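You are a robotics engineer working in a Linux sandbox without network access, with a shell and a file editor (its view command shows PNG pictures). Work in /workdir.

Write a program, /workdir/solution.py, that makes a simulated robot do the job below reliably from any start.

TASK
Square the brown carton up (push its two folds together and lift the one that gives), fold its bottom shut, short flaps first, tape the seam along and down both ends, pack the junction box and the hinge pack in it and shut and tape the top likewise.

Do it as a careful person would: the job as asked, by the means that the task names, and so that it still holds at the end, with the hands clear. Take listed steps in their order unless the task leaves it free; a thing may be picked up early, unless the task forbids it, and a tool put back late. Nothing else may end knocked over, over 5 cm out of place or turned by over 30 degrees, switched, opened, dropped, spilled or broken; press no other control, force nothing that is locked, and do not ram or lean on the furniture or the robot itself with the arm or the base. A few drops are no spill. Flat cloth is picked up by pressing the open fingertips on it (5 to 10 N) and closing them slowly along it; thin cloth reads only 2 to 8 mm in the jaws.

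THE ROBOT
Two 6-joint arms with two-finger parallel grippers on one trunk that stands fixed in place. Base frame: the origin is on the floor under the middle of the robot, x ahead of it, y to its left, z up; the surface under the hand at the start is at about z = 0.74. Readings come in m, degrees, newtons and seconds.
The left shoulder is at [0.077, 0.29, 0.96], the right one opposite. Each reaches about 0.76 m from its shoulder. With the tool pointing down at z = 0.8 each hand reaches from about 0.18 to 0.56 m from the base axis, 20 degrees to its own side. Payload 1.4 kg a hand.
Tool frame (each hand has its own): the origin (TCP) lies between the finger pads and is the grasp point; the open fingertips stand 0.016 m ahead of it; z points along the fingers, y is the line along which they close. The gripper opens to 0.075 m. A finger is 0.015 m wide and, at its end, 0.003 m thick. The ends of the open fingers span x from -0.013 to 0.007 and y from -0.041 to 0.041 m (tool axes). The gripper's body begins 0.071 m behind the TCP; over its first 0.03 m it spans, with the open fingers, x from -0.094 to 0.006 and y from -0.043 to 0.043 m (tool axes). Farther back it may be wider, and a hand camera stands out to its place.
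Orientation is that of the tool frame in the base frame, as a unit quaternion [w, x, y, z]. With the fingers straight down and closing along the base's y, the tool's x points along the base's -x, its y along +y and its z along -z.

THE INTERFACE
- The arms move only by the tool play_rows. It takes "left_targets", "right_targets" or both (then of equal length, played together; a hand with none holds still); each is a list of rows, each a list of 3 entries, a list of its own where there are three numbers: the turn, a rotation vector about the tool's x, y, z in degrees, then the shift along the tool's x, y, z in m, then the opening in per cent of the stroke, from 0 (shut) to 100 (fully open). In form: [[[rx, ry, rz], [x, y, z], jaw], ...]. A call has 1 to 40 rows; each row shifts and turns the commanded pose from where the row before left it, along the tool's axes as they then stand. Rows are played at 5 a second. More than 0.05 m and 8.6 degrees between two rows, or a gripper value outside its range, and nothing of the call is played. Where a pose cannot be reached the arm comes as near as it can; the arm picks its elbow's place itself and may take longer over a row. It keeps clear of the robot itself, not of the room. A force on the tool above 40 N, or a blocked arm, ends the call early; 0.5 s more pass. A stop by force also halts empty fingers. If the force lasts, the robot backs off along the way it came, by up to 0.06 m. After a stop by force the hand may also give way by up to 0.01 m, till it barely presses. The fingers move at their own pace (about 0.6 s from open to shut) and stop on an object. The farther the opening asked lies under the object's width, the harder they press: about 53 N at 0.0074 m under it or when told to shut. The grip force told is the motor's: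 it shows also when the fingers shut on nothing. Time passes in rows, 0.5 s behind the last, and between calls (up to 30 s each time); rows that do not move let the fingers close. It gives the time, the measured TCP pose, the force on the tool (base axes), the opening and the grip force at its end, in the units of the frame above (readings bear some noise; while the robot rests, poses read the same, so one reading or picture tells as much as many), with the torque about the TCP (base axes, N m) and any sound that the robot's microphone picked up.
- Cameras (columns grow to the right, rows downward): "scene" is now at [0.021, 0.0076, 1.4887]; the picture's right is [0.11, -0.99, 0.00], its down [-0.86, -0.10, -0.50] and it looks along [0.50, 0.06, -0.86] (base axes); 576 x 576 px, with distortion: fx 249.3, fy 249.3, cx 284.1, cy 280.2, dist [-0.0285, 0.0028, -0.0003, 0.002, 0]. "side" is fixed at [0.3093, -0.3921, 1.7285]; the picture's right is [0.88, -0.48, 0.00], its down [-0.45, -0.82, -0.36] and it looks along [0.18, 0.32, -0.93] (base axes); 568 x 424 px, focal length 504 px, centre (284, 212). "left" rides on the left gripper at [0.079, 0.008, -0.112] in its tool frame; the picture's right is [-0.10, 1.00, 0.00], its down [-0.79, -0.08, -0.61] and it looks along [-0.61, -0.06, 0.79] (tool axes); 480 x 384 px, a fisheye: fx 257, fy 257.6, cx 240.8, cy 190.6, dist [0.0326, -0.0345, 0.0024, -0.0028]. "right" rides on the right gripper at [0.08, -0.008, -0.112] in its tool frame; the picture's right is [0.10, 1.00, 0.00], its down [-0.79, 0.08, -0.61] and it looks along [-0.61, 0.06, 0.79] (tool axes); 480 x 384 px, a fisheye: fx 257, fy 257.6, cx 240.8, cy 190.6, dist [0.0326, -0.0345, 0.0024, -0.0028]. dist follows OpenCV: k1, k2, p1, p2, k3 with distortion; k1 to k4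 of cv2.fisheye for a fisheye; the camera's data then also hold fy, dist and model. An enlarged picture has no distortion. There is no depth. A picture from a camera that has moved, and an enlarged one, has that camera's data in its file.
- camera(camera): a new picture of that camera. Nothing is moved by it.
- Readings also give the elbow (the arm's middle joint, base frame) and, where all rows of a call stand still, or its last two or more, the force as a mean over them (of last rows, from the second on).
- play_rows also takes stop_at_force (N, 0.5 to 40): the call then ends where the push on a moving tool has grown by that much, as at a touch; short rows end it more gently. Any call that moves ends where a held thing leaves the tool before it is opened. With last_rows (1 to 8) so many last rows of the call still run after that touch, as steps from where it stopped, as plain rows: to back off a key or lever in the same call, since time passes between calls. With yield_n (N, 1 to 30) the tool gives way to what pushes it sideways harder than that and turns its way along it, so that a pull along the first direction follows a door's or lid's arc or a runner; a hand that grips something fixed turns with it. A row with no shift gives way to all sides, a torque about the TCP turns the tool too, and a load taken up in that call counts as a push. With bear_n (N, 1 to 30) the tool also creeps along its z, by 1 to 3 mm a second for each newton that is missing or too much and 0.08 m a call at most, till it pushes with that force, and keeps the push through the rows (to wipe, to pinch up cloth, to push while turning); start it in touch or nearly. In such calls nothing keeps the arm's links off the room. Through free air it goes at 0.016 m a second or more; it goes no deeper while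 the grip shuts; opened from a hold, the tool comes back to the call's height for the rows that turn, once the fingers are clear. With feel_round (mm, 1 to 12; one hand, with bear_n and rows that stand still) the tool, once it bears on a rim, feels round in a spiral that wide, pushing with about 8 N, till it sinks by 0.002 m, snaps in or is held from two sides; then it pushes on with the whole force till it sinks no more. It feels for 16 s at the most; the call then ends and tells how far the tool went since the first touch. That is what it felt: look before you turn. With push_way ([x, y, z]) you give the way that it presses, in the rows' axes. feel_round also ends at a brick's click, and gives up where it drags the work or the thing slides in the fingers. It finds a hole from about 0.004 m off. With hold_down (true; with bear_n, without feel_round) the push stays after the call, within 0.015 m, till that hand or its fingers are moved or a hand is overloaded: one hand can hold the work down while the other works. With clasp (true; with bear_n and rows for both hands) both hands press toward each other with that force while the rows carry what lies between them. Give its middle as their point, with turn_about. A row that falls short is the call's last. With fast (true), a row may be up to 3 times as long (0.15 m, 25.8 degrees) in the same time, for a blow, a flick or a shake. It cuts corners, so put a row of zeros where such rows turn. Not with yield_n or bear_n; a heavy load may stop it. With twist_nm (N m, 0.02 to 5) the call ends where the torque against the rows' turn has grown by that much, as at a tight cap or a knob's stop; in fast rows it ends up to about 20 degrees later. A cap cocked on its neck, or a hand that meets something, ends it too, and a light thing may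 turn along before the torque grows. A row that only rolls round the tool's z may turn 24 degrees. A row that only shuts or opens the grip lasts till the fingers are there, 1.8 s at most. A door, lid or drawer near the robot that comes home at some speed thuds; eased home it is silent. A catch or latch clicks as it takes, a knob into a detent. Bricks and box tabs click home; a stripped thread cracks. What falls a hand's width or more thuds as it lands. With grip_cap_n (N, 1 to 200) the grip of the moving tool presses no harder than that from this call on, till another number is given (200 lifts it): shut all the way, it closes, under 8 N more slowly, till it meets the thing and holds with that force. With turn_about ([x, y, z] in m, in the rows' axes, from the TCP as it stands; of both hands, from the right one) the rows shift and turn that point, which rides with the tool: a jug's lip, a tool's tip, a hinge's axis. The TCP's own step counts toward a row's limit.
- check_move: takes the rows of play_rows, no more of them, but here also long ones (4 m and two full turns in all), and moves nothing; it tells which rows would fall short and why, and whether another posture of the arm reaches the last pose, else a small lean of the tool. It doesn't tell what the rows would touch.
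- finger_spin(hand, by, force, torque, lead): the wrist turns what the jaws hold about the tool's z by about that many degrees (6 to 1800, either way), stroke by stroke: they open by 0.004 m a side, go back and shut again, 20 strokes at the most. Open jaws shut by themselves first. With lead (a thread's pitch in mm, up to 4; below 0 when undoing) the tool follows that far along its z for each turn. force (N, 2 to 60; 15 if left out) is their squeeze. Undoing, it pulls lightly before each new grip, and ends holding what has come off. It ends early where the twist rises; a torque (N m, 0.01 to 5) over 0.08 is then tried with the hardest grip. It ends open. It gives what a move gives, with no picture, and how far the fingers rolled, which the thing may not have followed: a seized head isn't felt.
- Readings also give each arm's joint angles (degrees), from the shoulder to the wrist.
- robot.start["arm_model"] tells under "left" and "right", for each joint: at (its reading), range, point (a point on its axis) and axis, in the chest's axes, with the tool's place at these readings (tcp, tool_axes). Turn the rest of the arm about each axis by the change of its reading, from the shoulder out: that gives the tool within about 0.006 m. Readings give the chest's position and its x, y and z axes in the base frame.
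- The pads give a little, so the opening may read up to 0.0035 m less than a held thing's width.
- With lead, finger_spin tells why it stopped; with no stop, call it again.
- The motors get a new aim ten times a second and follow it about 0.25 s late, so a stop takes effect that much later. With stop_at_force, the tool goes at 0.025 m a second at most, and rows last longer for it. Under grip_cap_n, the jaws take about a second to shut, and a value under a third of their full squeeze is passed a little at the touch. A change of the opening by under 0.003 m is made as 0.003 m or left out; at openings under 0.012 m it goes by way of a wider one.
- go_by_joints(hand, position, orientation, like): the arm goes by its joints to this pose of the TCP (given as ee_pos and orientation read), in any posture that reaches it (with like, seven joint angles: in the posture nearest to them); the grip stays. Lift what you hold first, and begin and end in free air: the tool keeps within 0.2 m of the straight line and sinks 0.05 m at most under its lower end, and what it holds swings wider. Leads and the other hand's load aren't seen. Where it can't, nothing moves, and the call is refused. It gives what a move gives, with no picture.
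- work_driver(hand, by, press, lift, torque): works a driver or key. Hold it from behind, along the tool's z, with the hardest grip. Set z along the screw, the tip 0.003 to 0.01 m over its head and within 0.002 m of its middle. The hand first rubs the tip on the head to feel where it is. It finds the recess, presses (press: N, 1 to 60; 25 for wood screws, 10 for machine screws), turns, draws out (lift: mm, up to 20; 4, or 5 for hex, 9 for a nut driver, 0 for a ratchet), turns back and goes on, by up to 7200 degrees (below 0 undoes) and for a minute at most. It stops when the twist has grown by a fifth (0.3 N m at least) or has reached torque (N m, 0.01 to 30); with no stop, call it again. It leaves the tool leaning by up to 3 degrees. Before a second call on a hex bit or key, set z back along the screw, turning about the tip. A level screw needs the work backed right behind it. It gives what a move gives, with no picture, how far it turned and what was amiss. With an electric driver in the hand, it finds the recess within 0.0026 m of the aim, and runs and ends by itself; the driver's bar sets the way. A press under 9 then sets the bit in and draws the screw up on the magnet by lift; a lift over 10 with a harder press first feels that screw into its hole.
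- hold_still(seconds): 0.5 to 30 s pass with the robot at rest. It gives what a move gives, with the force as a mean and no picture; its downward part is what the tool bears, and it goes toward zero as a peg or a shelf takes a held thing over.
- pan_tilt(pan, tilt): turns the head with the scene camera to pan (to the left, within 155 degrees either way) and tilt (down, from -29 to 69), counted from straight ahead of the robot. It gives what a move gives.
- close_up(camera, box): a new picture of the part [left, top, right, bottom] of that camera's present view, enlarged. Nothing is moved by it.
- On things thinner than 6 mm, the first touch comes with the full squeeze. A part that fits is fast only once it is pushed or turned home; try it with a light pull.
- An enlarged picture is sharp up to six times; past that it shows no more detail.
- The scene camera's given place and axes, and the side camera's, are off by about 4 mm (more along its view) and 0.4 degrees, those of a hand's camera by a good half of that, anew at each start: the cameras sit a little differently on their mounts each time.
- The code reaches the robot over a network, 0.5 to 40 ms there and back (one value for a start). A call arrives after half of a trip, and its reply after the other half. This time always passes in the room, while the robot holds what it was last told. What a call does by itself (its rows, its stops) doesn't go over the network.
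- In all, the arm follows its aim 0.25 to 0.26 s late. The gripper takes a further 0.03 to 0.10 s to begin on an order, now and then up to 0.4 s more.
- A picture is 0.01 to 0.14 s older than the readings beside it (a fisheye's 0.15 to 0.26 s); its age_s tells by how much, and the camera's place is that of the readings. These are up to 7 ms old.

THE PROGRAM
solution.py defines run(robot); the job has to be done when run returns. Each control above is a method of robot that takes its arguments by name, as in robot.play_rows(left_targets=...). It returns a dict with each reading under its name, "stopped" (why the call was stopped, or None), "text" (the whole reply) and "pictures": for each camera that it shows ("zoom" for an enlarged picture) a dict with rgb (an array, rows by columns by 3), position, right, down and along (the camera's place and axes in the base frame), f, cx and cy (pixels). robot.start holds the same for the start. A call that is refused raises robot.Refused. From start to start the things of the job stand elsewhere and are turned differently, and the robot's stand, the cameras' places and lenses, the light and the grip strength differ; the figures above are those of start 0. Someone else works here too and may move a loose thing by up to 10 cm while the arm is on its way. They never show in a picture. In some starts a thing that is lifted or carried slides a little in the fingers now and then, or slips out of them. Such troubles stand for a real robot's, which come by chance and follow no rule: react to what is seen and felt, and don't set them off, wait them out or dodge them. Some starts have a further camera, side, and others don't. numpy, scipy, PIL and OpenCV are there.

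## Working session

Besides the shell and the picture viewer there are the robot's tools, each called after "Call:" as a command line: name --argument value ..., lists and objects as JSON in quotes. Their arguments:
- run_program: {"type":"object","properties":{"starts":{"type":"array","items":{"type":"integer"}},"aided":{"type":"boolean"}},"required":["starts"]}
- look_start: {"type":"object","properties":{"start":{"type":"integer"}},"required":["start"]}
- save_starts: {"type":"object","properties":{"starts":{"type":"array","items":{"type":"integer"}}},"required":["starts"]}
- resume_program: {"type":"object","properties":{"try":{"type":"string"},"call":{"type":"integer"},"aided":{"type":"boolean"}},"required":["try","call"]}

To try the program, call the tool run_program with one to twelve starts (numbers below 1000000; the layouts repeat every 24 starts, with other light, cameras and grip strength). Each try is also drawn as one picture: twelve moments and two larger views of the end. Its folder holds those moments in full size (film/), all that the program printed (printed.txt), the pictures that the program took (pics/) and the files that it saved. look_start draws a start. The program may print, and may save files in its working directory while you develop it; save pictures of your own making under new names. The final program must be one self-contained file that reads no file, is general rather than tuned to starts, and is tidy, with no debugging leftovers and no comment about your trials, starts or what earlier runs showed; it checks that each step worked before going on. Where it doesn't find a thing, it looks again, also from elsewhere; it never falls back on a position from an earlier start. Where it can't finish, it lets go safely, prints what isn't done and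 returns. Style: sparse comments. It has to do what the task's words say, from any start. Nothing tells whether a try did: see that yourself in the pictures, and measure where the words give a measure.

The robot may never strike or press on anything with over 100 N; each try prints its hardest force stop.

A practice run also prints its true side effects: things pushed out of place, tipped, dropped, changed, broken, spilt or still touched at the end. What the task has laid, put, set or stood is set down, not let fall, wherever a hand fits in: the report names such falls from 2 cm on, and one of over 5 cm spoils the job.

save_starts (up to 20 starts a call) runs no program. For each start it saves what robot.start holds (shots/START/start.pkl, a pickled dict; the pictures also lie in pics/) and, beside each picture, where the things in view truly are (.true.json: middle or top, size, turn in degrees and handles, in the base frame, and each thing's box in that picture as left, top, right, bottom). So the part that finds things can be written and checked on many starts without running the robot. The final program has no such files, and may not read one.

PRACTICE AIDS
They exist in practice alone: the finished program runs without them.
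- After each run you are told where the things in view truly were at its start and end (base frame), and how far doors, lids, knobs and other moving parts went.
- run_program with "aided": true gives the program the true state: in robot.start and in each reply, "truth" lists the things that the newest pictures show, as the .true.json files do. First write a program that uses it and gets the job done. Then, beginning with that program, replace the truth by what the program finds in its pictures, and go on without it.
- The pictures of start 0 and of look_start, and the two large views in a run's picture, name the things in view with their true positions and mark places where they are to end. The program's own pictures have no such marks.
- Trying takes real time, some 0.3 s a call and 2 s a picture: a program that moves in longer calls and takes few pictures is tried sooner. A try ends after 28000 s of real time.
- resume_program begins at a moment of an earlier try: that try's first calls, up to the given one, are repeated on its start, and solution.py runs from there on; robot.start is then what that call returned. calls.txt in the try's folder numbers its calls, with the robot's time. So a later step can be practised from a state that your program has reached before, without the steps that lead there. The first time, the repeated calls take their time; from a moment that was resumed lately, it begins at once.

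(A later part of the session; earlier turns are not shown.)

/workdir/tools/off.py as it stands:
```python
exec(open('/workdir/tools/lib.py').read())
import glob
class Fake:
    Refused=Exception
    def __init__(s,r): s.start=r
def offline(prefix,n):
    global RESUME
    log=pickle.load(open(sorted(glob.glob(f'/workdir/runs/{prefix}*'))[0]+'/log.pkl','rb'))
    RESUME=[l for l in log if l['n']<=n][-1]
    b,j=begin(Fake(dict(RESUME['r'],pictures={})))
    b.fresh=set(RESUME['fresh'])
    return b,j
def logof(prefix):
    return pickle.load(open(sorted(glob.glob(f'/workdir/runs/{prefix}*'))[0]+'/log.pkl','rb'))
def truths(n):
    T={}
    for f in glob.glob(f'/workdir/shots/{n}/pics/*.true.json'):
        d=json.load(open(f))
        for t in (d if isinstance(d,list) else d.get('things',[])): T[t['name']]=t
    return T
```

```bash
cd /workdir && cat src/job.py src/work.py src/dev.py exp/e59.py
```

```text
SIGN = {"left": 1, "right": -1}
PARK = {"left": pose((0.2, 0.47, 1.0), down(50, 10)), "right": pose((0.12, -0.5, 1.0), down(-70, 10))}
SURVEY = ((0.44, 0.12, -0.28, 0.92, 0, 15, 0), (0.33, 0.12, -0.22, 0.97, -20, 30, -20), (0.36, 0.3, -0.48, 0.9, -50, 20, -50),
          (0.48, 0.28, -0.44, 0.88, -85, 5, -85), (0.5, 0.24, -0.2, 0.95, -60, 45, -10), (0.44, 0.2, -0.08, 0.9, -95, 35, -80),
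          (0.5, 0.14, -0.12, 0.88, -25, 40, -30), (0.42, -0.04, -0.34, 0.9, -10, 45, -75), (0.42, 0.07, -0.33, 0.9, 55, 20, -20),
          (0.46, 0.26, -0.42, 0.85, -85, 52, -5))
GOODS = {"hinge pack": vec(0.085, 0.05, 0.034) / 2, "junction box": vec(0.102, 0.054, 0.042) / 2}
WHOLE = vec(0.52, -0.1, 0.74), 1.2
GUN_HEIGHT = 0.029
GUN_RED = [np.r_[CUBE * (0.0625, 0.012, 0.01), CUBE * (0.0625, 0.007, 0.015)] + X * 0.002,
           np.column_stack([*arc(0.036, np.arange(0, 360, 15)), np.zeros(24)]) + (0.126, 0.027, 0.025)]


def planar(x, z):
    return pose((x[0], x[1], z), rot(Z, x[2]))


def corners(solids):
    return [at(P, CUBE * half) for P, half in solids]


class Job:
    def __init__(self, bot):
        self.bot, self.robot = bot, bot.robot
        self.z, self.things = 0.74, {}

    def move(self, jaws=None, rest=0, **goals):
        self.bot.play(**{s: self.bot.swing(s, T) for s, T in goals.items()}, jaws=jaws, rest=rest)

    def zoom(self, point, size):
        u, v = project(self.scene, point)
        half = size / 2 * self.scene["f"] / ((point - self.scene["position"]) @ self.scene["along"])
        box = np.clip([u - half, v - half, u + half, v + half], 0, self.pixels).round().astype(int).tolist()
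        cam = self.robot.close_up(camera="scene", box=box)["pictures"]["zoom"]
        return placed({k: cam[k] for k in ("rgb", "f", "cx", "cy")}, view(self.scene))

    def look(self, point, size):
        """An enlarged picture with masks of what stands on the bench in it."""
        cam = self.zoom(point, size)
        clear = 1 - cover(cam, corners([self.leaflet]))
        free = 1 - cover(cam, [part for s in SIDES for part in limbs(s, self.bot.hand(s), self.bot.opening(s))])
        bench, above = (cover(cam, [np.r_[self.outline, self.outline + Z * h]]) & free for h in (0, 0.06))
        stuff = kinds(cam["rgb"], self.wood)
        self.latest = dict(cam, shade=shade(cam["rgb"]), bench=bench, above=above, pale=stuff["grey"] + stuff["blue"], **{k: mask * clear for k, mask in stuff.items()})
        return self.latest

    def glance(self, side):
        mount, wood = self.eyes[side]
        cam = placed(dict(self.robot.camera(camera=side)["pictures"][side].items()), self.bot.hand(side) @ mount)
        return dict(cam, **kinds(cam["rgb"], wood))

    def chart(self, top):
        """Finds the bench's near left corner and the leaflet in the top view; gives where the bench is bare."""
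        self.wood = commonest(tint(top[200:480, 300:900]))
        stuff = kinds(top, self.wood)
        front = front_edge(top, stuff, vec(0.55, -0.15, self.z))
        x, y, _ = np.moveaxis(at(inv(front), grid(self.z)), -1, 0)
        wooden = np.histogram(y, np.arange(0, 1, 0.005), weights=(1 - stuff["grey"] - stuff["blue"]) * (abs(x - 0.25) < 0.25))[0]
        end = 0.005 * np.argmax(wooden < 0.35 * wooden.max())
        self.bench, y = front @ pose(Y * end), y - end
        wood, paper = (cv2.morphologyEx(np.uint8(stuff[kind] * (x > near) * (x < 0.62) * (y < -edge) * (y > -1.1)), cv2.MORPH_OPEN, np.ones((5, 5)))
                       for kind, near, edge in (("wood", 0.005, 0.005), ("grey", 0.2, 0.02)))
        self.outline = np.array([grid(self.z)[i, j] for (j, i), in cv2.convexHull(cv2.findNonZero(wood))])
        outline = max(cv2.findContours(paper, cv2.RETR_EXTERNAL, cv2.CHAIN_APPROX_SIMPLE)[0], key=cv2.contourArea)
        ring = [grid(self.z)[i, j] for (j, i), in cv2.approxPolyDP(cv2.convexHull(outline), 6, True)]
        a, b = max(zip(ring, np.roll(ring, -1, 0)), key=lambda edge: edge[1][1] - edge[0][1])
        self.foot = pose((a + b) / 2, rot(Z, heading(b - a) - 90))
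        self.leaflet = self.foot @ pose(R=rot(Y, 27)) @ pose((0.008, 0, 0.148)), vec(0.012, np.linalg.norm(b - a) / 2 + 0.005, 0.155)
        return (stuff["wood"] > 0) & (x > 0) & (y < 0)

    def survey(self):
        bot = self.bot
        self.move(**PARK)
        self.robot.pan_tilt(pan=-10, tilt=58)
        self.scene = dict(self.robot.camera(camera="scene")["pictures"]["scene"].items())
        self.pixels = len(self.scene["rgb"])
        cams = [self.scene] + [self.zoom(vec(0.52, y, self.z), 0.55) for y in (0.2, -0.48, -0.14)]
        top = mosaic(cams, self.z)
        bare = cv2.medianBlur(np.uint8(self.chart(top)), 9) > 0
        shots, slips = [], {s: [] for s in SIDES}
        for x, *ys, z, yaw, lean, toward in SURVEY:
            goals = {s: pose((x, y, z), down(SIGN[s] * yaw, lean, SIGN[s] * toward)) for s, y in zip(SIDES, ys)}
            near = max(0.05 - clearance(s, T, [self.leaflet], 0.075, bot.cargo[s]) for s, T in goals.items())
            self.move(rest=1, **{s: shifted(T, -X * max(near, 0) * 1.3) for s, T in goals.items()})
            for s in SIDES:
                cam = dict(self.robot.camera(camera=s)["pictures"][s].items())
                q, mount = ik(s, bot.read(s))[0], inv(bot.read(s)) @ view(cam)
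                guess = placed(cam, fk(s, q + np.mean(slips[s] or [0], 0)) @ mount)
                found = locate(guess, top, self.z, bare, (30 if slips[s] else 80, 8, 3))
                if found:
                    shots.append((s, q, mount, cam, *found[1:]))
                    slips[s].append(ik(s, view(found[0]) @ inv(mount))[0] - q)
        if min(map(len, slips.values())) < 3:
            raise Halt("the hand cameras do not make out the bench")
        doubt = [max(1, np.linalg.norm(logm(fk(s, np.mean(slips[s], 0))[:3, :3] @ FLANGE.T)) / 0.055) for s in SIDES]
        self.scene, self.z, bot.errors = calibrate(self.scene, self.z, shots, doubt)
        self.chart(mosaic([placed(cam, view(self.scene)) for cam in cams], self.z))
        self.scene.pop("rgb")
        SLIP.update({s: arm[:6] for s, arm in bot.errors.items()})
        print("calib", [len(s[4]) for s in shots], np.round(doubt, 1), "z", round(self.z, 4), [np.degrees(a[:6]).round(1) for a in bot.errors.values()]); self.shots = shots if hasattr(bot, "fake") else None
        bot.cmd = {s: bot.hand(s) for s in SIDES}
        self.eyes = {s: (nudged(mount, bot.errors[s][18:]), np.median(tint(cam["rgb"])[tuple(np.int32(pixels).T[::-1])], 0))
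                     for s, _, mount, cam, _, pixels in shots[::-1]}
        self.move(**PARK)
        cam = self.look(*WHOLE)
        self.G = self.find_gun(cam)[1]
        self.carton = self.find_flat(self.look(self.find_flat(cam)[:3, 3] - Z * 0.07, 0.5)), 2, np.zeros(8)
        for name in GOODS:
            self.things[name] = self.find_good(cam, name)[1:]
            self.good(name)
        self.gun_place = self.gun()

    def find_flat(self, cam):
        shapes = corners((pose(Z * (SHORT / 2 + BOARD)) @ P, half) for P, half in boards(2, np.zeros(8)))
        weight = cam["card"] - cam["wood"]
        _, x = seek(cam, lambda x: covered(cam, at(planar(x, self.z), shapes), weight), cam["card"], Z * self.z, 0.25, range(-180, 0, 15))
        slots = np.array([(-0.03, v, 0.011) for v in np.r_[0.055:0.11:0.005, -0.11:-0.055:0.005]])
        light = lambda x: np.min([sample(cam, at(planar(x, self.z), slots + X * u)[None])[0].mean() for u in np.arange(-0.004, 0.0041, 0.001)])
        return planar(min(x, x + (0, 0, 180), key=light), self.z + SHORT / 2 + BOARD)

    def find_good(self, cam, name):
        """The junction box is a mirror: only its top differs from the bench."""
        others = cover(cam, corners((P, half + 0.002) for n, (P, half) in self.things.items() if n != name))
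        K, angle, flaps = self.carton
        screened = cover(cam, [board for board in at(K, corners(boards(angle, flaps))) if board[:, 2].max() > self.z + 0.08])
        pale, found = (cam["grey"] + cam["blue"]) * np.float32(0.3 * cam["bench"] + 0.7 * cam["above"]) * (1 - others), []
        blue, printed = cam["blue"] * (cam["shade"][..., :2].sum(-1) < -0.09), name == "hinge pack"
        weight = pale - cam["wood"] + cam["card"] * (1.3 * screened - 1) + blue * (1 if printed else -1)
        for half, doubt in ((GOODS[name], 0), (GOODS[name][[0, 2, 1]], 0.06)):
            def score(x):
                box = at(planar(x, self.z + half[2]), CUBE * half)
                return cv2.mean(weight, cover(cam, [box if printed else box[1::2]]))[0] + contrast(cam, box[[1, 3, 7, 5, 1]])
            value, x = seek(cam, score, pale * cam["bench"] * (1 - screened) * (blue if printed else 1), Z * (self.z + 1.6 * half[2]), 0.07, range(0, 180, 15), 3)
            found.append((value - doubt, planar(x, self.z + half[2]), half))
        return max(found, key=lambda one: one[0])

    def find_gun(self, cam):
        """The gun, lying on either side, by its red handle and hub."""
        weight, found = cam["red"] - cam["wood"] - cam["tape"] - cam["card"], []
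        for up, z, middle in ((1, self.z + GUN_HEIGHT, 0.07), (-1, self.z + GUN_HEIGHT - 0.006, 0.01)):
            score = lambda x: covered(cam, [at(planar(x, z), s * (1, up, 1)) for s in GUN_RED], weight)
            value, x = seek(cam, score, cam["red"], vec(middle, 0.012 * up, z + 0.016), 0.2, range(-180, 180, 15))
            found.append((value / max(cam["red"].sum(), 500), planar(x, z) @ np.diag((1, up, up, 1))))
        return max(found, key=lambda one: one[0])

    def find_carton(self, cam, K, angle, flaps):
        weight, posture = cam["card"] - cam["wood"], pose(Z * K[2, 3], K[:3, :3])
        shapes = at(posture, corners(boards(angle, flaps)))
        score = lambda x, shapes: covered(cam, at(planar(x, 0), shapes), weight) / cam["f"] ** 2
        _, x = seek(cam, lambda x: score(x, shapes), cam["card"], shapes.mean((0, 1)), 0.22, range(-36, 37, 12))
        x = climb(lambda x: score(x, at(posture, corners(boards(x[3], flaps)))), np.r_[x, angle], vec(0.004, 0.004, 2, 4))[1]
        mask = cover(cam, at(planar(x, 0) @ posture, corners(boards(x[3], flaps))))
        seen = (cam["card"] * mask).sum()
        return (seen - (cam["wood"] * mask).sum()) / max((cam["card"] * (cam["bench"] | mask)).sum(), 0.4 * mask.sum(), 1), planar(x, 0) @ posture, x[3], flaps

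    def search(self, name, find, point, size, enough):
        """Looks where the thing was, and failing that over the whole bench with the arms drawn aside."""
        found = find(self.look(point, size))
        if found[0] < enough:
            print("!! again", name, found[0])
            self.stand_back()
            found = max((find(self.look(p, size)) for p in (find(self.look(*WHOLE))[1][:3, 3], point)), key=lambda one: one[0])
        if np.linalg.norm(found[1][:2, 3] - point[:2]) > size / 4:
            print("!! moved", name); found = find(self.look(found[1][:3, 3], size))
        if found[0] < enough * 0.8:
            raise Halt(f"the {name} is not to be seen")
        if found[0] < enough * 1.1: print(f"<{name} {found[0]:.2f}>", end=" ")
        return found[1:]

    def good(self, name):
        self.things[name] = self.search(name, lambda cam: self.find_good(cam, name), self.things[name][0][:3, 3], 0.32, 1.35)
        return self.things[name]

    def gun(self):
        self.G, = self.search("tape gun", self.find_gun, at(self.G, X * 0.06), 0.45, 0.62)
        return self.G

    def see(self, *beliefs):
        """The carton's pose, the angle of its walls and those of its flaps, in whichever believed posture fits best."""
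        beliefs = beliefs or [self.carton]
        find = lambda cam: max((self.find_carton(cam, *belief) for belief in beliefs), key=lambda found: found[0])
        K, angle, flaps = self.search("carton", find, beliefs[0][0][:3, 3], 0.46, 0.85)
        if K[1, 0] > 0 and K[2, 1] > 0.7:
            K, flaps = K @ pose((0, 0, arc(SHORT, angle)[1] - SHORT), rot(Y, 180)), flaps[[2, 3, 0, 1, 6, 7, 4, 5]]
        self.carton = K, angle, flaps
        return self.carton

    def find_flaps(self, cam, K, angle, flaps):
        """The upper flaps' angles by the edges between the boards; near the believed ones unless the picture is plainly against that."""
        (below, beside), found, weight = edges(cam), flaps.copy(), (cam["card"] - cam["wood"]) / 10
        for i in (4, 6, 5, 7) * 2:
            if i % 2 and max(found[[4, 6]]) > 24:
                found[i] = 90
                continue
            sheets = [(K @ P, half + X * BOARD) for P, half in boards(angle, bent(found, {i: 0}))]
            P, half = sheets.pop(4 + i)
            layers = np.array([0 * weight] + [nearness(cam, *sheet) for sheet in sheets])
            front, others = layers.max(0), np.uint8(layers.argmax(0))

            def score(a):
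                faces = np.where(nearness(cam, P @ pose(-Y * FLAP / 2, rot(X, a)) @ pose(Y * FLAP / 2), half) > front, np.uint8(99), others)
                borders = below[1:][faces[1:] != faces[:-1]].sum() + beside[:, 1:][faces[:, 1:] != faces[:, :-1]].sum()
                return borders + weight[faces > 0].sum() + 40 / (1 + ((a - flaps[i]) / 15) ** 2)
            found[i] = max(range(0, 106, 3) if i % 2 else [*(range(30, 52, 3) if i == 6 and found[4] > 80 else range(-27, 64, 3)), 90], key=score)
        return found

    def see_flaps(self):
        for _ in range(2):
            K, angle, flaps = self.see()
            if min(flaps[4:]) > 85 and self.taped(-0.01, 0.01) > 0.8:
                break
            self.carton = K, angle, self.find_flaps(self.latest, K, angle, flaps); print("flaps", self.carton[2][4:])
            if abs(self.carton[2] - flaps)[::2].max() < 8:
                break

    def taped(self, start, end):
        """The share of this stretch of the seam that is redder than the card beside it, or gleams."""
        K, cam = self.carton[0], self.latest
        strips = at(K, [[(u, HEIGHT, k * v) for u in np.linspace(start, last, 40)] for v, last in ((0.008, end), (0.048, 0.09)) for k in (-1, 1)])
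        red, light = (sample(cam, strips, cam[layer])[0][..., 0] for layer in ("shade", "rgb"))
        share = np.mean((red[:2] > np.median(red[2:]) + 0.05) | (light[:2] > np.median(light[2:]) * 1.09)); print("taped", round(share, 2))
        return share


class Work(Taper):
    """The steps of the job."""

    def choose_spot(self, gap):
        """Where the carton is to stand: in good reach of both hands, with room to turn it and to lay it down to the right."""
        spots = grid(self.z)[200:440:4, 480:880:8].reshape(-1, 3)
        lacks = (0.11 - at(inv(self.bench), spots)[:, 0], gap - distance(spots, [self.leaflet]), 0.115 - distance(spots - Y * 0.14, self.fixtures()[1:]))
        return spots[np.argmin(np.linalg.norm((spots[:, :2] - (0.475, -0.04)) / (0.03, 0.06), axis=1) + (np.maximum(lacks, 0) ** 2).sum(0) / 0.012 ** 2)]

    def prepare(self):
        self.survey()
        self.spot, self.site = self.choose_spot(0.19), self.choose_spot(0.155); print("spot", self.spot, self.site)

    def shut_bottom(self):
        self.stand(self.site + X * 0.01, (-106, -98))
        self.seal()

    def turn_over(self):
        self.lay_down()
        self.stand(self.site, (-55, -45, -35))

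    def fill(self):
        self.pack("hinge pack", -1)
        self.pack("junction box", 1)
        self.drag = 2.0

    def steps(self):
        return [("find the things", self.prepare), ("square the carton", self.square), ("shut and tape the bottom", self.shut_bottom),
                ("turn the carton over", self.turn_over), ("pack the goods", self.fill), ("shut and tape the top", self.seal)]


import copy, pickle, time, os, json
np.set_printoptions(precision=4, suppress=True, linewidth=200)


class Counter:
    def __init__(self, robot, n):
        self._r, self.n, self.start, self.Refused = robot, n, robot.start, robot.Refused

    def __getattr__(self, name):
        f = getattr(self._r, name)
        def call(**k):
            self.n += 1
            if self.n > globals().get("CAP", 1300): raise RuntimeError("cap")
            return f(**k)
        return call


class Dev(Bot):
    job = None

    def __init__(self, robot):
        st = globals().get("RESUME")
        Bot.__init__(self, Counter(robot, st["n"] if st else 0))
        self.log, self.truth, self.cams = [], {}, {}
        if st:
            self.cmd = {s: np.array(v) for s, v in st["cmd"].items()}
            self.sent = {s: np.array(v) for s, v in st["sent"].items()}
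            self.drag = {s: np.array(v) for s, v in st["drag"].items()}
            self.jaw = st["jaw"]
            self.truth = st["truth"]
            self.errors, self.load = {s: np.r_[v, np.zeros(12)][:18] for s, v in st["offset"].items()}, st["load"]
        self.note(robot.start); SLIP.update({s: a[:6] for s, a in self.errors.items()})

    def note(self, r):
        self.fresh = set()
        for t in r.get("truth", []) or []:
            n = t["name"].replace("brown carton ", "")
            self.truth[n] = t
            self.fresh.add(n)

    def after(self):
        self.note(self.last)
        self.log.append(dict(n=self.robot.n, offset=dict(self.errors), load=dict(self.load), job=copy.deepcopy({k: v for k, v in vars(self.job).items() if k not in ("bot", "robot", "top", "latest")}) if self.job else None, cmd={s: T.tolist() for s, T in self.cmd.items()}, sent={s: T.tolist() for s, T in self.sent.items()}, drag={s: T.tolist() for s, T in self.drag.items()}, jaw=dict(self.jaw), truth=dict(self.truth), fresh=list(self.fresh),
                             r={k: v for k, v in self.last.items() if k not in ("pictures", "truth")}))
        pickle.dump(self.log, open("log.pkl", "wb"))
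        extra = [l for l in self.last["text"].split("\n") if not re.match(r"(left|right)[_ ](ee_pos|orientation|force|mean force|torque|opening|finger_force|joint|elbow)|chest|head|clock|stopped in|stops so far", l)]
        if extra:
            print(*[e.replace("heard: ", "*") for e in extra], end=" ")

    def show(self, tag, *sides):
        print(f"[{self.robot.n}] {tag}", end="")
        for s in sides:
            M, C = self.hand(s), self.cmd[s]
            print(f" {s[0].upper()}: p", M[:3, 3].round(3), "dp", ((M[:3, 3] - C[:3, 3]) * 1000).round(0).astype(int),
                  "F", self.force(s).round(0).astype(int), "op", round(self.opening(s) * 1000, 1), end="")
        print()

    def carton(self):
        T = self.truth
        f = lambda n: (("%d" if n in self.fresh else "(%d)") % T[n]["now"]) if n in T else "?"
        c = T.get("inside", {})
        print("     walls", f("left wall"), f("right wall"), f("back wall"), "| bot LRFB", *[f(s + " bottom flap") for s in ("left", "right", "front", "back")],
              "| top", *[f(s + " top flap") for s in ("left", "right", "front", "back")], "|", c.get("top"), c.get("yaw"),
              *([T["brown carton"]["centre"], T["brown carton"]["tilt"]] if "brown carton" in self.fresh else []))

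    def zoom(self, cam, P, size):
        if cam not in self.cams or cam in SIDES:
            self.cams[cam] = {k: v for k, v in self.robot.camera(camera=cam)["pictures"][cam].items()}
        c = self.cams[cam]
        u = project(c, P)
        h = size / 2 * c["f"] / ((np.asarray(P) - c["position"]) @ c["along"])
        H, W = c["rgb"].shape[:2]
        box = [max(0, u[0] - h), max(0, u[1] - h), min(W, u[0] + h), min(H, u[1] + h)]
        try:
            r = self.robot.close_up(camera=cam, box=[int(round(v)) for v in box])
        except self.robot.Refused as e:
            print("zoom refused", e); return
        self.note(r)
        r["pictures"]["zoom"]["rgb"]
        return r["pictures"]["zoom"]

    def head(self, P):
        d = np.asarray(P) - vec(0, 0, 1.5)
        self.last = self.robot.pan_tilt(pan=float(np.degrees(np.arctan2(d[1], d[0]))), tilt=float(min(68, np.degrees(np.arctan2(-d[2], np.hypot(*d[:2]))))))
        self.cams.pop("scene", None)
        self.after()


def quiet(fn):
    """Sends the prints to out.txt."""
    def run(robot):
        import contextlib, traceback
        with open("out.txt", "w") as f, contextlib.redirect_stdout(f):
            try:
                fn(robot)
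            except Exception:
                traceback.print_exc(file=f)
    return run


def flat(b):
    c=b.truth["inside"]; z=b.truth["junction box"]["foot_top_z"][0]
    return pose([c["top"][0],c["top"][1],z],rot(Z,c["yaw"]))@pose([0,0.0397,0]), c["yaw"]


def gunframe(b):
    g = b.truth["red tape gun"]
    return pose(g["handles"][0], rot(Z, g["yaw"]))


def guntruth(b):
    g = b.truth["red tape gun"]; h = vec(*g["handles"][0]); d = vec(*g["centre"]) - h
    R0 = b.read("right")[:3, :3] @ (b.job.H[:3, :3] if b.job.H is not None else np.array([[0, 0, -1], [0, 1, 0], [1, 0, 0.0]]))
    def err(w):
        R = expm(w) @ R0
        return np.r_[(R @ vec(0.0933, 0.0173, 0) - d) * 10, R[2, 2] - np.cos(np.radians(g["tilt"])), w * 0.02]
    return pose(h, expm(least_squares(err, np.zeros(3)).x) @ R0)


WALLS = ("front", "right", "back", "left")


def cartontruth(b):
    T = b.truth
    th = [T[n]["now"] if n != "back wall" else 180 - T[n]["now"] for n in ("left wall", "right wall", "back wall") if n in b.fresh] or [getattr(b, "th", 2 if "left wall" not in T else T["left wall"]["now"])]
    b.th = th = th[0]
    names = ["brown carton"] + [w + " wall" for w in WALLS[1:]] + [w + e for e in (" bottom flap", " top flap") for w in WALLS]
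    flaps = vec(*[T[n]["now"] if n in T else 0 for n in names[4:]])
    A, B = [], []
    for n, (P, half) in zip(names, boards(th, flaps)):
        if n in b.fresh:
            A.append(P[:3, 3]); B.append(T[n]["centre"])
            if "pivot" in T[n] and "flap" in n:
                A.append(at(P, Y * FLAP / 2 * (1 if "bottom" in n else -1))); B.append(T[n]["pivot"])
    if "inside" in b.fresh:
        A.append(vec(-arc(SHORT / 2, th)[0], -0.0397, 0)); B.append(T["inside"]["top"])
    c = T.get("brown carton") or T["inside"]
    K = T.get("K")
    if K is None:
        K = pose(T["inside"]["top"], rot(Z, c["yaw"])) @ pose(Y * 0.0397)
    if len(A) > 1:
        A, B = np.array(A), np.array(B)
        K = nudged(K, least_squares(lambda d: np.r_[(at(nudged(K, d), A) - B).ravel(), d * 0.002], np.zeros(6)).x)
    T["K"] = K
    return K, th, flaps


class Aided(Work):
    flipped, hybrid = False, False

    def zoom(self, point, size):
        close = self.robot.close_up
        def spy(**k):
            r = close(**k); self.bot.note(r); return r
        self.robot.close_up = spy
        try: return Work.zoom(self, point, size)
        finally: del self.robot.close_up

    def look(self, point, size):
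        global CAM
        CAM = Work.look(self, point, size)
        return CAM

    def see(self, *beliefs):
        beliefs = beliefs or [self.carton]
        K, a, f = Work.see(self, *beliefs)
        if not self.bot.truth:
            print(f"[{self.robot.n}] see", K[:2, 3].round(3), round(heading(K[:3, 0])), round(a), f[4:].round()); return K, a, f
        T, th, g = self.truly()
        pickle.dump(dict(cam={k: v for k, v in CAM.items() if k not in ("shade", "pale", *TINTS)}, wood=self.wood, leaflet=self.leaflet, z=self.z, beliefs=beliefs, truth=(T, th, g), fresh=self.bot.fresh), open(f"see{self.robot.n:03}.pkl", "wb"))
        print(re.sub(" +", " ", f"[{self.robot.n}] see {K[:2, 3].round(3)} {heading(K[:3, 0]):.0f} err {((K - T)[:3, 3] * 1000).round().astype(int)} {np.degrees(logm(K[:3, :3] @ T[:3, :3].T)).round().astype(int)} a {a:.0f}/{th:.0f} f {f[4:].round().astype(int)}/{g[4:].round().astype(int)}"))
        if self.hybrid:
            self.carton = K, a, g
        return self.carton

    def truly(self):
        K, a, f = cartontruth(self.bot)
        alike = [(K, a, f), (K @ pose(R=rot(Z, 180)), 180 - a, f[[4, 7, 6, 5, 0, 3, 2, 1]])]
        alike += [(K @ pose((0, 0, arc(SHORT, a)[1] - SHORT), rot(Y, 180)), a, f[[2, 3, 0, 1, 6, 7, 4, 5]]) for K, a, f in alike]
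        return max(alike, key=lambda c: (c[0][:3, :3] * self.carton[0][:3, :3]).sum())


def begin(robot):
    if "RESUMES" in globals():
        globals()["RESUME"] = min(RESUMES, key=lambda e: np.linalg.norm(np.r_[robot.start["left_ee_pos"], robot.start["right_ee_pos"]] - e["r"]))
    b = Dev(robot)
    j = Aided(b)
    b.job = j
    if "RESUME" in globals():
        vars(j).update(RESUME["job"])
    def st(tag, *sides):
        if not b.truth: return print(f"[{b.robot.n}] {tag}", *[f"{b.opening(h) * 1000:.1f}" for h in sides])
        K, th, f = cartontruth(b)
        I = lambda v: ",".join(str(int(round(x))) for x in np.ravel(v))
        now = np.r_[K[:3, 3] * 1000, Rotation.from_matrix(K[:3, :3]).as_euler('ZYX', True), th]
        s = f"{b.robot.n} {tag}"
        if abs(now - getattr(b, "k0", 999)).max() > 2.5: s += f" K{I(now[:3])} ypr{I(now[3:6])} a{I(th)}"; b.k0 = now
        if abs(f - getattr(b, "f0", 999)).max() > 2.5: s += " f" + I(f); b.f0 = f
        for h in sides:
            s += f" {h[0].upper()}{I(at(inv(K) @ b.hand(h), TIP) * 1000)} F{I(b.force(h))} o{b.opening(h) * 1000:.0f}"
        print(s)
    def snap(size=0.45, cam="side", P=None):
        b.zoom(cam if cam != "side" or "side" in robot.start["pictures"] else "scene", cartontruth(b)[0][:3, 3] if P is None else P, size)
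    def gh(j):
        if not b.truth: return
        cams = [j.look(at(b.hand("right") @ j.H, GUN_MIDDLE), 0.45), j.glance("right")]
        D = inv(b.hand("right") @ j.H) @ guntruth(b)
        pickle.dump(dict(cams=[{k: v for k, v in c.items() if k not in ("shade", *TINTS)} for c in cams], woods=[j.wood, j.eyes["right"][1]], hand=b.hand("right"), H=j.H, G=guntruth(b), K=j.carton, T=j.truly()), open(f"gun{b.robot.n:04}.pkl", "wb"))
        print("inhand", ((at(D, ROLLER) - ROLLER) * 1000).round(), np.degrees(logm(D[:3, :3])).round())
    def gt(name, s=None, pad=None):
        if name not in b.truth: return
        t = b.truth[name]; I = lambda v: ",".join(str(int(round(x))) for x in np.ravel(v))
        print(b.robot.n, name, I(vec(*t["centre"]) * 1000) if s else I(at(inv(j.truly()[0]), t["centre"]) * 1000), t["yaw"], t["tilt"], *(["pad", I((at(b.hand(s), pad) - t["centre"]) * 1000), "F", I(b.force(s))] if s else []), "" if name in b.fresh else "stale")
    globals().update(st=st, snap=snap, gt=gt, gh=gh)
    return b, j
GROL = vec(0.2345, -0.0335, 0)


def GR(h, a):
    x = vec(np.cos(np.radians(a)), 0, -np.sin(np.radians(a))); y = vec(-x[2], 0, x[0])
    return rot(Z, h) @ np.column_stack([x, y, np.cross(x, y)])


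def gst(b, tag):
    if not b.truth: return print(b.robot.n, tag)
    G = guntruth(b); K, th, f = cartontruth(b)
    K = b.job.truly()[0]; I = lambda v: " ".join(str(int(round(x))) for x in np.ravel(v))
    print(b.robot.n, tag, "K", I(K[:2, 3] * 1000), I(heading(K[:3, 0])), "roller", I((at(inv(K) @ G, GROL) - Y * HEIGHT) * 1000), "hat", I([np.degrees(np.arctan2(G[0, 2], -G[1, 2])), np.degrees(np.arctan2(-G[2, 0], G[2, 1])), b.truth["red tape gun"]["tilt"]]), "F", I(b.force("right")),
          "" if "red tape gun" in b.fresh else "STALE")



def gs(b, e):
    if not b.truth: return
    G = guntruth(b); K = b.job.truly()[0]; I = lambda v: " ".join(str(int(round(x))) for x in np.ravel(v))
    print("(" + I((at(inv(K) @ G, GROL) - Y * HEIGHT) * 1000), "|", I(e) + ")", end="")



def bare(c):
    return {k: v for k, v in c.items() if k not in ("shade", *TINTS)}


def gv(j, cam, G, x):
    if j.bot.truth: pickle.dump(dict(cam=bare(cam), wood=j.eyes["right"][1], G=G, x=x), open(f"butt{j.robot.n:04}.pkl", "wb"))


def gd(j, cam, K, u):
    if j.bot.truth: pickle.dump(dict(cam=bare(cam), wood=j.wood, K=K, u=u, true=at(inv(j.truly()[0]) @ guntruth(j.bot), ROLLER) - Y * HEIGHT), open(f"roll{j.robot.n:04}.pkl", "wb"))

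def run(robot):
    b,j=begin(robot)
    try:
        for name,step in j.steps():
            step(); print("DONE",name,b.robot.n,round(b.last["clock"]))
        j.stand_back(); j.see()
    except Halt as e: print('HALT',e); j.recover(); j.see()
    finally:
        robot.pan_tilt(pan=120,tilt=0)
```

```bash
cd /workdir && ls runs/126_start96 runs/126_start96/pics | head -80; cat runs/126_start96/printed.txt | tail -20; sed -n 40,62p runs/126_start96/calls.txt | cut -c1-200; cat tools/goods.py; cat tools/data.py
```

```text
runs/126_start96:
calls.txt
film
film.png
log.pkl
out.txt
pics
printed.txt
see047.pkl
see060.pkl
solution.py

runs/126_start96/pics:
000_left.json
000_left.png
000_right.json
000_right.png
000_scene.json
000_scene.png
000_side.json
000_side.png
003_scene.json
003_scene.png
004_zoom.json
004_zoom.png
005_zoom.json
005_zoom.png
006_zoom.json
006_zoom.png
008_left.json
008_left.png
009_right.json
009_right.png
012_left.json
012_left.png
013_right.json
013_right.png
016_left.json
016_left.png
017_right.json
017_right.png
019_left.json
019_left.png
020_right.json
020_right.png
023_left.json
023_left.png
024_right.json
024_right.png
026_left.json
026_left.png
027_right.json
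027_right.png
030_left.json
030_left.png
031_right.json
031_right.png
033_left.json
033_left.png
034_right.json
034_right.png
037_left.json
037_left.png
038_right.json
038_right.png
041_left.json
041_left.png
042_right.json
042_right.png
045_zoom.json
045_zoom.png
046_zoom.json
046_zoom.png
047_zoom.json
047_zoom.png
048_zoom.json
048_zoom.png
050_zoom.json
050_zoom.png
051_zoom.json
40 51.8 s close_up
41 52.4 s close_up
42 53.8 s play_rows
43 53.8 s close_up
44 54.1 s close_up
45 54.5 s close_up
46 54.8 s close_up
47 55.1 s close_up
48 59.5 s play_rows
49 59.5 s close_up
50 63.5 s play_rows
51 63.6 s close_up
52 64.0 s close_up
53 64.3 s close_up
54 64.6 s close_up
55 65.6 s play_rows
56 67.4 s play_rows
57 68.1 s play_rows
58 69.7 s play_rows
59 73.8 s play_rows
60 73.9 s close_up
61 76.8 s pan_tilt
exec(open('/workdir/tools/data.py').read())
import sys
def look(j,f):
    c=loadcam(f); j.zoom=lambda *a: placed({k:c[k] for k in ('rgb','f','cx','cy')},view(j.scene)); return Work.look(j,0,0)
def cases(pat='1[12][0-9]'):
    seen=set()
    for d in sorted(glob.glob(f'/workdir/runs/{pat}_start*'))[::-1]:
        m=re.search(r'start(\d+)$',d)
        if not m or m[1] in seen: continue
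        try: L=pickle.load(open(d+'/log.pkl','rb'))
        except Exception: continue
        e=[e for e in L if e['job'] and 'gun_place' in e['job'] and e['n']<50 and e['truth']]
        if not e: continue
        seen.add(m[1]); global RESUME; RESUME=e[0]
        b,j=begin(Fake(dict(RESUME['r'],pictures={})))
        b.last=[x for x in L if x['n']<38][-1]['r']
        yield m[1],b,j,[f for f in sorted(glob.glob(d+'/pics/0[3-5]*zoom.png'))]
if __name__=='__main__' and sys.argv[1]=='tint':
  for n,b,j,fs in cases():
    cam=look(j,fs[0]); t=(tint(cam['rgb'])-j.wood).sum(-1); out=[]
    for name in GOODS:
        T=b.truth[name]; P=pose(vec(*T['centre'])+(0.005,0,-0.005),rot(Z,T['yaw']))
        v=t[cover(cam,[at(P,CUBE*GOODS[name])])>0]; out.append(np.percentile(v,(2,20,40)).round(1))
    print(n,j.wood.sum().round(2),*out,end=' | ')
exec(open('/workdir/tools/off.py').read())
from PIL import Image
def loadcam(f):
    c={k:np.array(v) if isinstance(v,list) else v for k,v in json.load(open(f[:-4]+'.json')).items()}
    c['rgb']=np.array(Image.open(f).convert('RGB')); return c
def first(s):
    """scene + zooms with parked hands, table height, truth"""
    d=f'/workdir/runs/092_start{s}/pics/'
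    sc=loadcam(sorted(glob.glob(d+'*scene.png'))[-1])
    cams=[sc]+[placed({k:c[k] for k in ('rgb','f','cx','cy')},view(sc)) for c in map(loadcam,sorted(glob.glob(d+'*zoom.png')))]
    T=truths(s); return cams,T['junction box']['foot_top_z'][0],T
S12=(0,1,3,6,7,8,12,13,16,18,22,23)
def show(ims,cols=3,w=1800,out='/workdir/v/a.png'):
    ims=[np.dstack([i]*3) if i.ndim==2 else i for i in ims]; ims=[np.clip(i,0,255).astype(np.uint8) for i in ims]
    ims=[cv2.resize(i,ims[0].shape[1::-1]) for i in ims]
    ims+= [ims[0]*0]*(-len(ims)%cols)
    M=np.vstack([np.hstack(ims[i:i+cols]) for i in range(0,len(ims),cols)])
    Image.fromarray(M).resize((w,int(M.shape[0]*w/M.shape[1])),Image.LANCZOS).save(out)
def zoomof(run,n):
    """the last zoom taken at or before call n"""
    calls=[l.split() for l in open(f'/workdir/runs/{run}/calls.txt')]
    return sorted(glob.glob(f'/workdir/runs/{run}/pics/*zoom.png'))[sum(1 for c in calls if int(c[0])<=n and c[3]=='close_up')-1]
```

```bash
cd /workdir && cat src/move.py src/goods.py; tail -40 runs/126_start103/out.txt | cut -c1-260
```

```text
ORIGIN = np.zeros(3)
REST = {s: pose((0.36, k * 0.27 - 0.05, 1.03), down(-k * 15, 35)) for s, k in SIGN.items()}
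GUN_PARTS = (ORIGIN, (0.064, 0.013, 0.016)), ((0.126, 0.027, 0), (0.055, 0.055, 0.029)), ((0.21, -0.022, 0), (0.038, 0.025, 0.029))
TRUNK = pose(Z * 0.7), vec(0.155, 0.33, 0.22)


def tries(count, trouble):
    """Counts the tries at a step and halts the job when they are used up."""
    yield from range(count)
    raise Halt(trouble)


class Mover(Job):
    """Moves the hands clear of what is known to stand on the bench."""

    def fixtures(self):
        return [self.leaflet] + [(self.G @ pose(p), vec(*half)) for p, half in GUN_PARTS]

    def around(self, *carton, but=None):
        solids = [(pose((0.5, 0, self.z - 0.1)), vec(1, 1, 0.1)), TRUNK, *self.fixtures()[:1 if but == "gun" else None]]
        solids += [solid for name, solid in self.things.items() if name != but]
        if carton:
            K, angle, flaps = carton
            solids += [(K @ P, half) for n, (P, half) in enumerate(boards(angle, flaps)) if n - 4 != but]
        return solids

    def route(self, side, B, solids, jaw):
        """Of a few ways to B, the one least likely to touch anything or to run a joint into its limit."""
        bot = self.bot
        A, openings = bot.cmd[side], (bot.opening(side), max(jaw * 0.00075, bot.opening(side) * bool(len(bot.cargo[side]))))
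        best = np.inf, None
        clear = lambda T, up, back: shifted(T @ pose(-Z * back), Z * up)
        ways = [[]] + [[clear(T, up, back) for T in ends] for up, back in ((0, 0.05), (0.06, 0), (0.06, 0.05), (0.13, 0), (0.1, 0.09)) for ends in ((A,), (B,), (A, B))]
        ways += [[*way[:1], REST[side], *way[1:]] for way in ways[::3]]
        for way in ways:
            path = [A]
            for T in way + [B]:
                path += bot.swing(side, T, path[-1])
            risk = 0.03 * len(path)
            if risk < best[0]:
                fine = np.linspace(path[:-1], path[1:], 3, endpoint=False).reshape(-1, 4, 4)
                gap = np.min([clearance(side, fine, solids, opening, bot.cargo[side]) for opening in openings], 0)
                risk += np.exp(-gap / 0.008).sum() + 0.1 * np.maximum(4 - ik(side, np.array(path))[1], 0).sum()
                best = min(best, (risk, path[1:], gap.min()), key=lambda found: found[0])
        if best[0] > 4 or best[2] < 0: print("!! route", side, round(best[0], 1), round(best[2] * 1000))
        return best[1]

    def travel(self, solids, jaws=None, **goals):
        self.bot.play(**{s: self.route(s, T, solids, (jaws or {}).get(s, self.bot.jaw[s])) for s, T in goals.items()}, jaws=jaws, rest=1)

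    def stand_back(self):
        self.travel(self.around(*self.carton), **PARK)

    def rest(self):
        self.travel(self.around(*self.carton), **REST)

    def recover(self):
        """Lets go of the card and draws both hands back."""
        bot = self.bot
        for s in SIDES:
            with suppress(Stopped):
                bot.load[s], bot.cargo[s] = (0.0, TIP), np.zeros((0, 3))
                bot.go(s, bot.hand(s))
                if not bot.jaw[s] and bot.opening(s) > 0.001:
                    bot.grip(s, min(100, bot.opening(s) / 0.00075 + 25))
                bot.go(s, shifted(bot.hand(s) @ pose(-Z * 0.025), Z * 0.035), speed=0.06)
        with suppress(Stopped):
            self.rest()

    @contextmanager
    def guarded(self):
        try:
            yield
        except Stopped as why:
            print("!! recover", str(why)[:30])
            self.recover()


def lowered(P):
    return [shifted(P, Z * h) for h in (0.04, 0.012, 0)]


class Packer(Mover):
    """Handles the things that go into the carton."""

    filled = 0.002

    def parking(self, name, zones):
        """The best place for a thing in the left hand's reach that leaves the zones free and room for the other, and by how much it beats the present one."""
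        places, outlines, cost = self.places(name, zones)
        for other in self.things.keys() - {name}:
            later, _, price = self.places(other, zones)
            few = np.r_[0, np.argsort(price)[:300:2]]
            crowding = 2 * np.maximum([0.04 - distance(outlines, [(P, self.things[other][1] - X * 0.015)]).min(1) for P in later[few]], 0)
            cost += crowding[0] + (crowding + price[few, None]).min(0)
        return places[1 + cost[1:].argmin()], cost[0] - cost[1:].min()

    def draw(self, name):
        """Draws a far thing nearer under the pad of the upper finger."""
        bot, (P, half), solids, options = self.bot, self.things[name], self.around(*self.carton, but=name), []
        for s in SIDES:
            back = unit((BASE[s] - P[:3, 3]) * (1, 1, 0))
            pull = unit(unit((BASE["left"] - P[:3, 3]) * (1, 1, 0)) + 0.3 * back)
            for lean in (30, 40, 50, 60):
                gap = min(0.045, (2 * half[2] - 0.009) / arc(1, lean)[1])
                p = P[:3, 3] + Z * half[2] + back * max(0, min(half[:2] / (abs(back @ P[:3, :2]) + 1e-9)) - arc(gap, lean)[0])
                for flip in (1, -1):
                    pad = vec(0, -flip * gap / 2, 0.016)
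                    ends = np.array([tip(p + d, down(heading(-back) + flip * 90, lean, heading(-back)), pad) for d in (Z * 0.035 + back * 0.012, ORIGIN, pull * 0.09)])
                    options.append((min(ease(s, ends, solids[1:], gap).min(), 0.5) - lean / 60, s, pad, pull, ends))
        score, s, pad, pull, (over, on, end) = max(options, key=lambda option: option[0]); print("draw", s, round(score, 2), pad, on[:3, 2].round(2))
        self.travel(solids + [(P, half)], {s: abs(pad[1]) / 0.000375}, **{**REST, s: over})
        bot.go(s, shifted(over, -Z * 0.03), shifted(on, Z * 0.005), shifted(on, -Z * 0.006), pressing(s, on, -Z * 4, pad), speed=0.04, rest=1); gt(name, s, pad)
        bot.go(s, pressing(s, on, pull * 2 - Z * 5, pad), pressing(s, end, pull * 2 - Z * 5, pad), speed=0.05); gt(name, s, pad)
        bot.go(s, bot.hand(s), shifted(bot.hand(s), Z * 0.06))
        self.things[name] = shifted(P, pull * 0.08), half

    def slots(self, K, half, far):
        """Ways of a thing onto the carton's floor along its far or near wall, leaned to give the fingers room."""
        floor = pose(at(K, -Y * (CREASES[1] - BOARD / 2)), rot(Z, heading(K[:3, 0])))
        across = np.cross(K[:3, 3] - BASE["left"], Z)
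        ends = [floor @ pose((u, far * (0.033 - half[1]), 0.003), rot(X, far * lean)) @ pose((0, far * half[1], half[2])) for u in (-0.03, -0.022) for lean in (12, 16, 20)]
        return [[blend(pose(at(floor, (-0.012, 0, 0.225)), rot(across, lean) @ Q[:3, :3]), Q, t) for t in (0, 0.5, 0.85, 1)] for lean in (15, 30, 45) for Q in ends]

    def grasp(self, P, half, ways, solids):
        """The best grip across a thing's width for taking it from P along one of the ways."""
        options = [(along, lean, flip) for along in (0, -0.012, 0.012, -0.024) for lean in range(-24, 62, 6) for flip in (0, 180)]
        grips = np.array([pose(R=rot(Z, flip)) @ pose((along, 0, half[2] - 0.007 - abs(lean) / 8000), down(0, lean)) for along, lean, flip in options])
        alike = P, P @ pose(R=rot(Z, 180))
        take = np.min([[ease("left", shifted(Q, Z * h) @ grips, solids, 0.075) for Q in alike] for h in (0, 0.05)], 0)
        score = np.array([np.min([take.max(0), *(ease("left", Q @ grips, solids, 2 * half[1] + 0.008) for Q in way)], 0) for way in ways])
        way, grip = np.unravel_index(np.argmax(np.minimum(score, 0.7) - [abs(along) * 8 + abs(lean) / 500 for along, lean, _ in options]), score.shape); print("grasp", score[way, grip].round(2), way, options[grip])
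        return score[way, grip], alike[take[:, grip].argmax()], grips[grip], ways[way]

    def carry(self, name, ways, snug=ORIGIN):
        """Takes a thing along one of the ways with the left hand and sets it down. False if no grip serves."""
        bot, (P, half), solids = self.bot, self.things[name], self.around(*self.carton, but=name)
        score, P, grip, way = self.grasp(P, half, ways, solids)
        if score < 0.2:
            return False
        self.travel(solids + [(P, half)], dict(left=100), right=REST["right"], left=shifted(P, Z * 0.05) @ grip)
        cam = self.glance("left")
        if cv2.mean(cam["wood"], cover(cam, [at(P, CUBE[1::2] * half)]))[0] > 0.35:
            raise Stopped("the thing has been moved")
        bot.go("left", P @ grip, speed=0.07)
        bot.grip("left", 0, grip_cap_n=18); st("taken", "left")
        if abs(bot.opening("left") - 2 * half[1]) > 0.008:
            raise Stopped("the grip has missed")
        bot.load["left"], bot.cargo["left"] = (1.3, inv(grip)[:3, 3]), at(inv(grip), CUBE * half)
        try:
            self.set_down(name, grip, way, solids, snug)
        except Stopped:
            if not bot.jaw["left"] and bot.opening("left") > 0.02:
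                self.set_down(name, grip, lowered(P), solids)
            raise
        return True

    def park(self, name, zones, anyway=False):
        for _ in range(6):
            self.travel(self.around(*self.carton), left=PARK["left"], right=REST["right"])
            self.good(name)
            Q, gain = self.parking(name, zones)
            if gain < 0.015 and not anyway:
                return
            with self.guarded():
                if self.carry(name, [lowered(Q)]):
                    anyway = False
                else:
                    self.draw(name)

    def pack(self, name, far):
        """A thing counts as packed on two of three signs: it was let go inside, the carton looks fuller, it is gone from the bench."""
        for _ in tries(6, f"the {name} does not go into the carton"):
            self.travel(self.around(*self.carton), left=PARK["left"])
            K = self.see()[0]
            with self.guarded():
                if not self.carry(name, self.slots(K, self.good(name)[1], far), K[:3, :3] @ (-0.005, 0, -0.013 * far)):
                    self.park(name, [(K, vec(0.15, 0.1, 0.12))], anyway=True)
                    continue
            area = self.contents()
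            self.stand_back()
            inside = lambda P, K=self.see()[0]: distance(P[:3, 3], [(K, vec(LONG, 1, SHORT) / 2)]) < 0
            score, P, _ = self.find_good(self.look(*WHOLE), name); print("signs", inside(self.things[name][0]), round(score, 2), inside(P))
            if sum((inside(self.things[name][0]), area > self.filled + 0.0008, score < 1.1 or inside(P))) > 1:
                self.filled = area
                del self.things[name]; gt(name)
                return

    def set_down(self, name, grip, way, solids, snug=ORIGIN):
        bot = self.bot
        bot.go("left", shifted(bot.hand("left"), Z * 0.035))
        self.travel(solids, left=way[0] @ grip)
        bot.go("left", *[Q @ grip for Q in way[1:-1]], speed=0.08)
        bot.go("left", *[shifted(way[-1], snug + Z * h) @ grip for h in (way[-2][2, 3] - way[-1][2, 3], 0)], speed=0.03); st("down", "left")
        if bot.opening("left") < 0.02:
            raise Stopped("the thing has left the hand")
        bot.load["left"], bot.cargo["left"] = (0.0, TIP), np.zeros((0, 3))
        self.things[name] = way[-1], self.things[name][1]
        bot.grip("left", min(100, (bot.opening("left") + 0.009) / 0.00075))
        bot.go("left", bot.cmd["left"] @ pose(-Z * 0.03), speed=0.04)
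        bot.go("left", *[Q @ grip @ pose(-Z * 0.015) for Q in way[-3::-1]])

    def contents(self):
        """The area of what lies in the carton, as the left hand's camera sees it from above."""
        K, solids = self.carton[0], self.around(*self.carton)
        out = heading(K[:3, 3] - BASE["left"])
        views = np.array([pose(K[:3, 3], down(spin, slant, out)) @ pose(-Z * 0.32) for slant in range(0, 40, 6) for spin in range(0, 360, 20)]) @ inv(self.eyes["left"][0])
        self.travel(solids, dict(left=100), right=PARK["right"], left=views[ease("left", views, solids, 0.075).clip(max=0.3).argmax()])
        cam = self.glance("left"); cv2.imwrite(f"in{self.robot.n}.png", cam["rgb"][..., ::-1])
        floor = at(K, np.dstack(np.broadcast_arrays(np.linspace(-0.09, 0.09, 90), -0.008, np.linspace(-0.07, 0.07, 70)[:, None])))
        area = np.prod(sample(cam, floor, cam["grey"] + cam["blue"]), 0).sum() * 0.002 ** 2; print("contents", round(area, 4))
        return area

    def places(self, name, zones):
        """Places for a thing, the present one first, its outline at each, and what speaks against each."""
        P, half = self.things[name]
        spots = grid(self.z + half[2])[120:500:8, 680::8].reshape(-1, 3)
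        places = np.array([P] + [pose(p, rot(Z, heading(p - BASE["left"]))) for p in spots])
        outlines = carried(places, np.r_[CUBE[::2], [Y, -Y]] * half * (1, 1, 0) - Z * half[2])
        x, y, _ = np.moveaxis(at(inv(self.bench), outlines), -1, 0)
        far = np.linalg.norm((places[:, :3, 3] - BASE["left"])[:, :2], axis=1)
        lacks = [0.02 - np.minimum(x, -y).min(1), abs(far - 0.47) - 0.12, 0.025 - distance(outlines, zones).min(1), 0.04 - distance(outlines, [self.leaflet]).min(1)]
        return places, outlines, np.maximum(lacks, 0).T @ (4, 1, 1, 2) + 0.02 * abs(far - 0.45) + 0.01 * np.linalg.norm((places - P)[:, :3, 3], axis=1)
flaps [90. 90. 30. 90.]
517 off f90,90,90,90,52,91,53,88
[519] see [ 0.456 -0.027] -99 err [ 5 5 -5] [0 0 1] a 88/89 f [50 90 30 90]/[52 91 53 88]
flaps [51. 90. 57. 90.]
[520] see [ 0.456 -0.027] -100 err [ 5 5 -5] [0 0 1] a 88/89 f [51 90 57 90]/[52 91 53 88]
flaps [51. 90. 57. 90.]
521 over L-73,118,-6 F-3,2,0 o75
522 astride L-72,78,-3 F0,1,2 o75
523 on f90,90,90,90,79,91,79,89 L-75,53,-2 F0,1,8 o56
524 on f90,90,90,90,90,91,90,90 L-75,39,3 F-1,1,21 o41
[525] see [ 0.456 -0.027] -99 err [ 5 5 -5] [0 0 1] a 89/89 f [90 90 90 90]/[90 91 90 90]
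taped 0.0
flaps [90. 90. 30. 90.]
[526] see [ 0.456 -0.027] -99 err [ 5 5 -5] [0 0 2] a 89/89 f [90 90 30 90]/[90 91 90 90]
flaps [90. 90. 30. 90.]
527 off f90,90,90,90,52,91,53,88
[529] see [ 0.456 -0.027] -99 err [ 5 5 -5] [0 0 1] a 89/89 f [50 90 30 90]/[52 91 53 88]
flaps [51. 90. 57. 90.]
[530] see [ 0.456 -0.027] -99 err [ 5 5 -5] [0 0 1] a 89/89 f [51 90 57 90]/[52 91 53 88]
flaps [51. 90. 60. 90.]
531 over L-74,119,-8 F-3,1,1 o75
532 astride L-74,78,-4 F0,0,2 o75
533 on f90,90,90,90,75,91,76,89 L-75,56,-5 F2,0,7 o56
534 on f90,90,90,90,90,91,90,90 L-77,39,3 F-1,0,20 o41
[535] see [ 0.456 -0.027] -99 err [ 5 5 -5] [0 0 1] a 89/89 f [90 90 90 90]/[90 91 90 90]
taped 0.0
flaps [90. 90. 30. 90.]
[536] see [ 0.455 -0.027] -99 err [ 4 5 -5] [0 0 1] a 89/89 f [90 90 30 90]/[90 91 90 90]
flaps [90. 90. 30. 90.]
537 off f90,90,90,90,52,91,53,88
[539] see [ 0.456 -0.027] -99 err [ 5 5 -5] [0 0 1] a 89/89 f [50 90 30 90]/[52 91 53 88]
flaps [51. 90. 57. 90.]
[540] see [ 0.455 -0.026] -99 err [ 4 5 -5] [0 0 1] a 89/89 f [51 90 57 90]/[52 91 53 88]
flaps [51. 90. 60. 90.]
541 over L-72,119,-8 F-3,2,0 o75
542 astride L-71,79,-3 F-1,1,2 o75
543 on f90,90,90,90,74,91,76,89 L-73,56,-6 F2,0,8 o58
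544 on f90,90,90,90,90,91,90,90 L-75,39,4 F-2,0,20 o41
HALT the flaps do not stay shut
[550] see [ 0.456 -0.026] -99 err [ 5 5 -5] [0 0 1] a 89/89 f [90 90 90 90]/[52 91 53 88]
```

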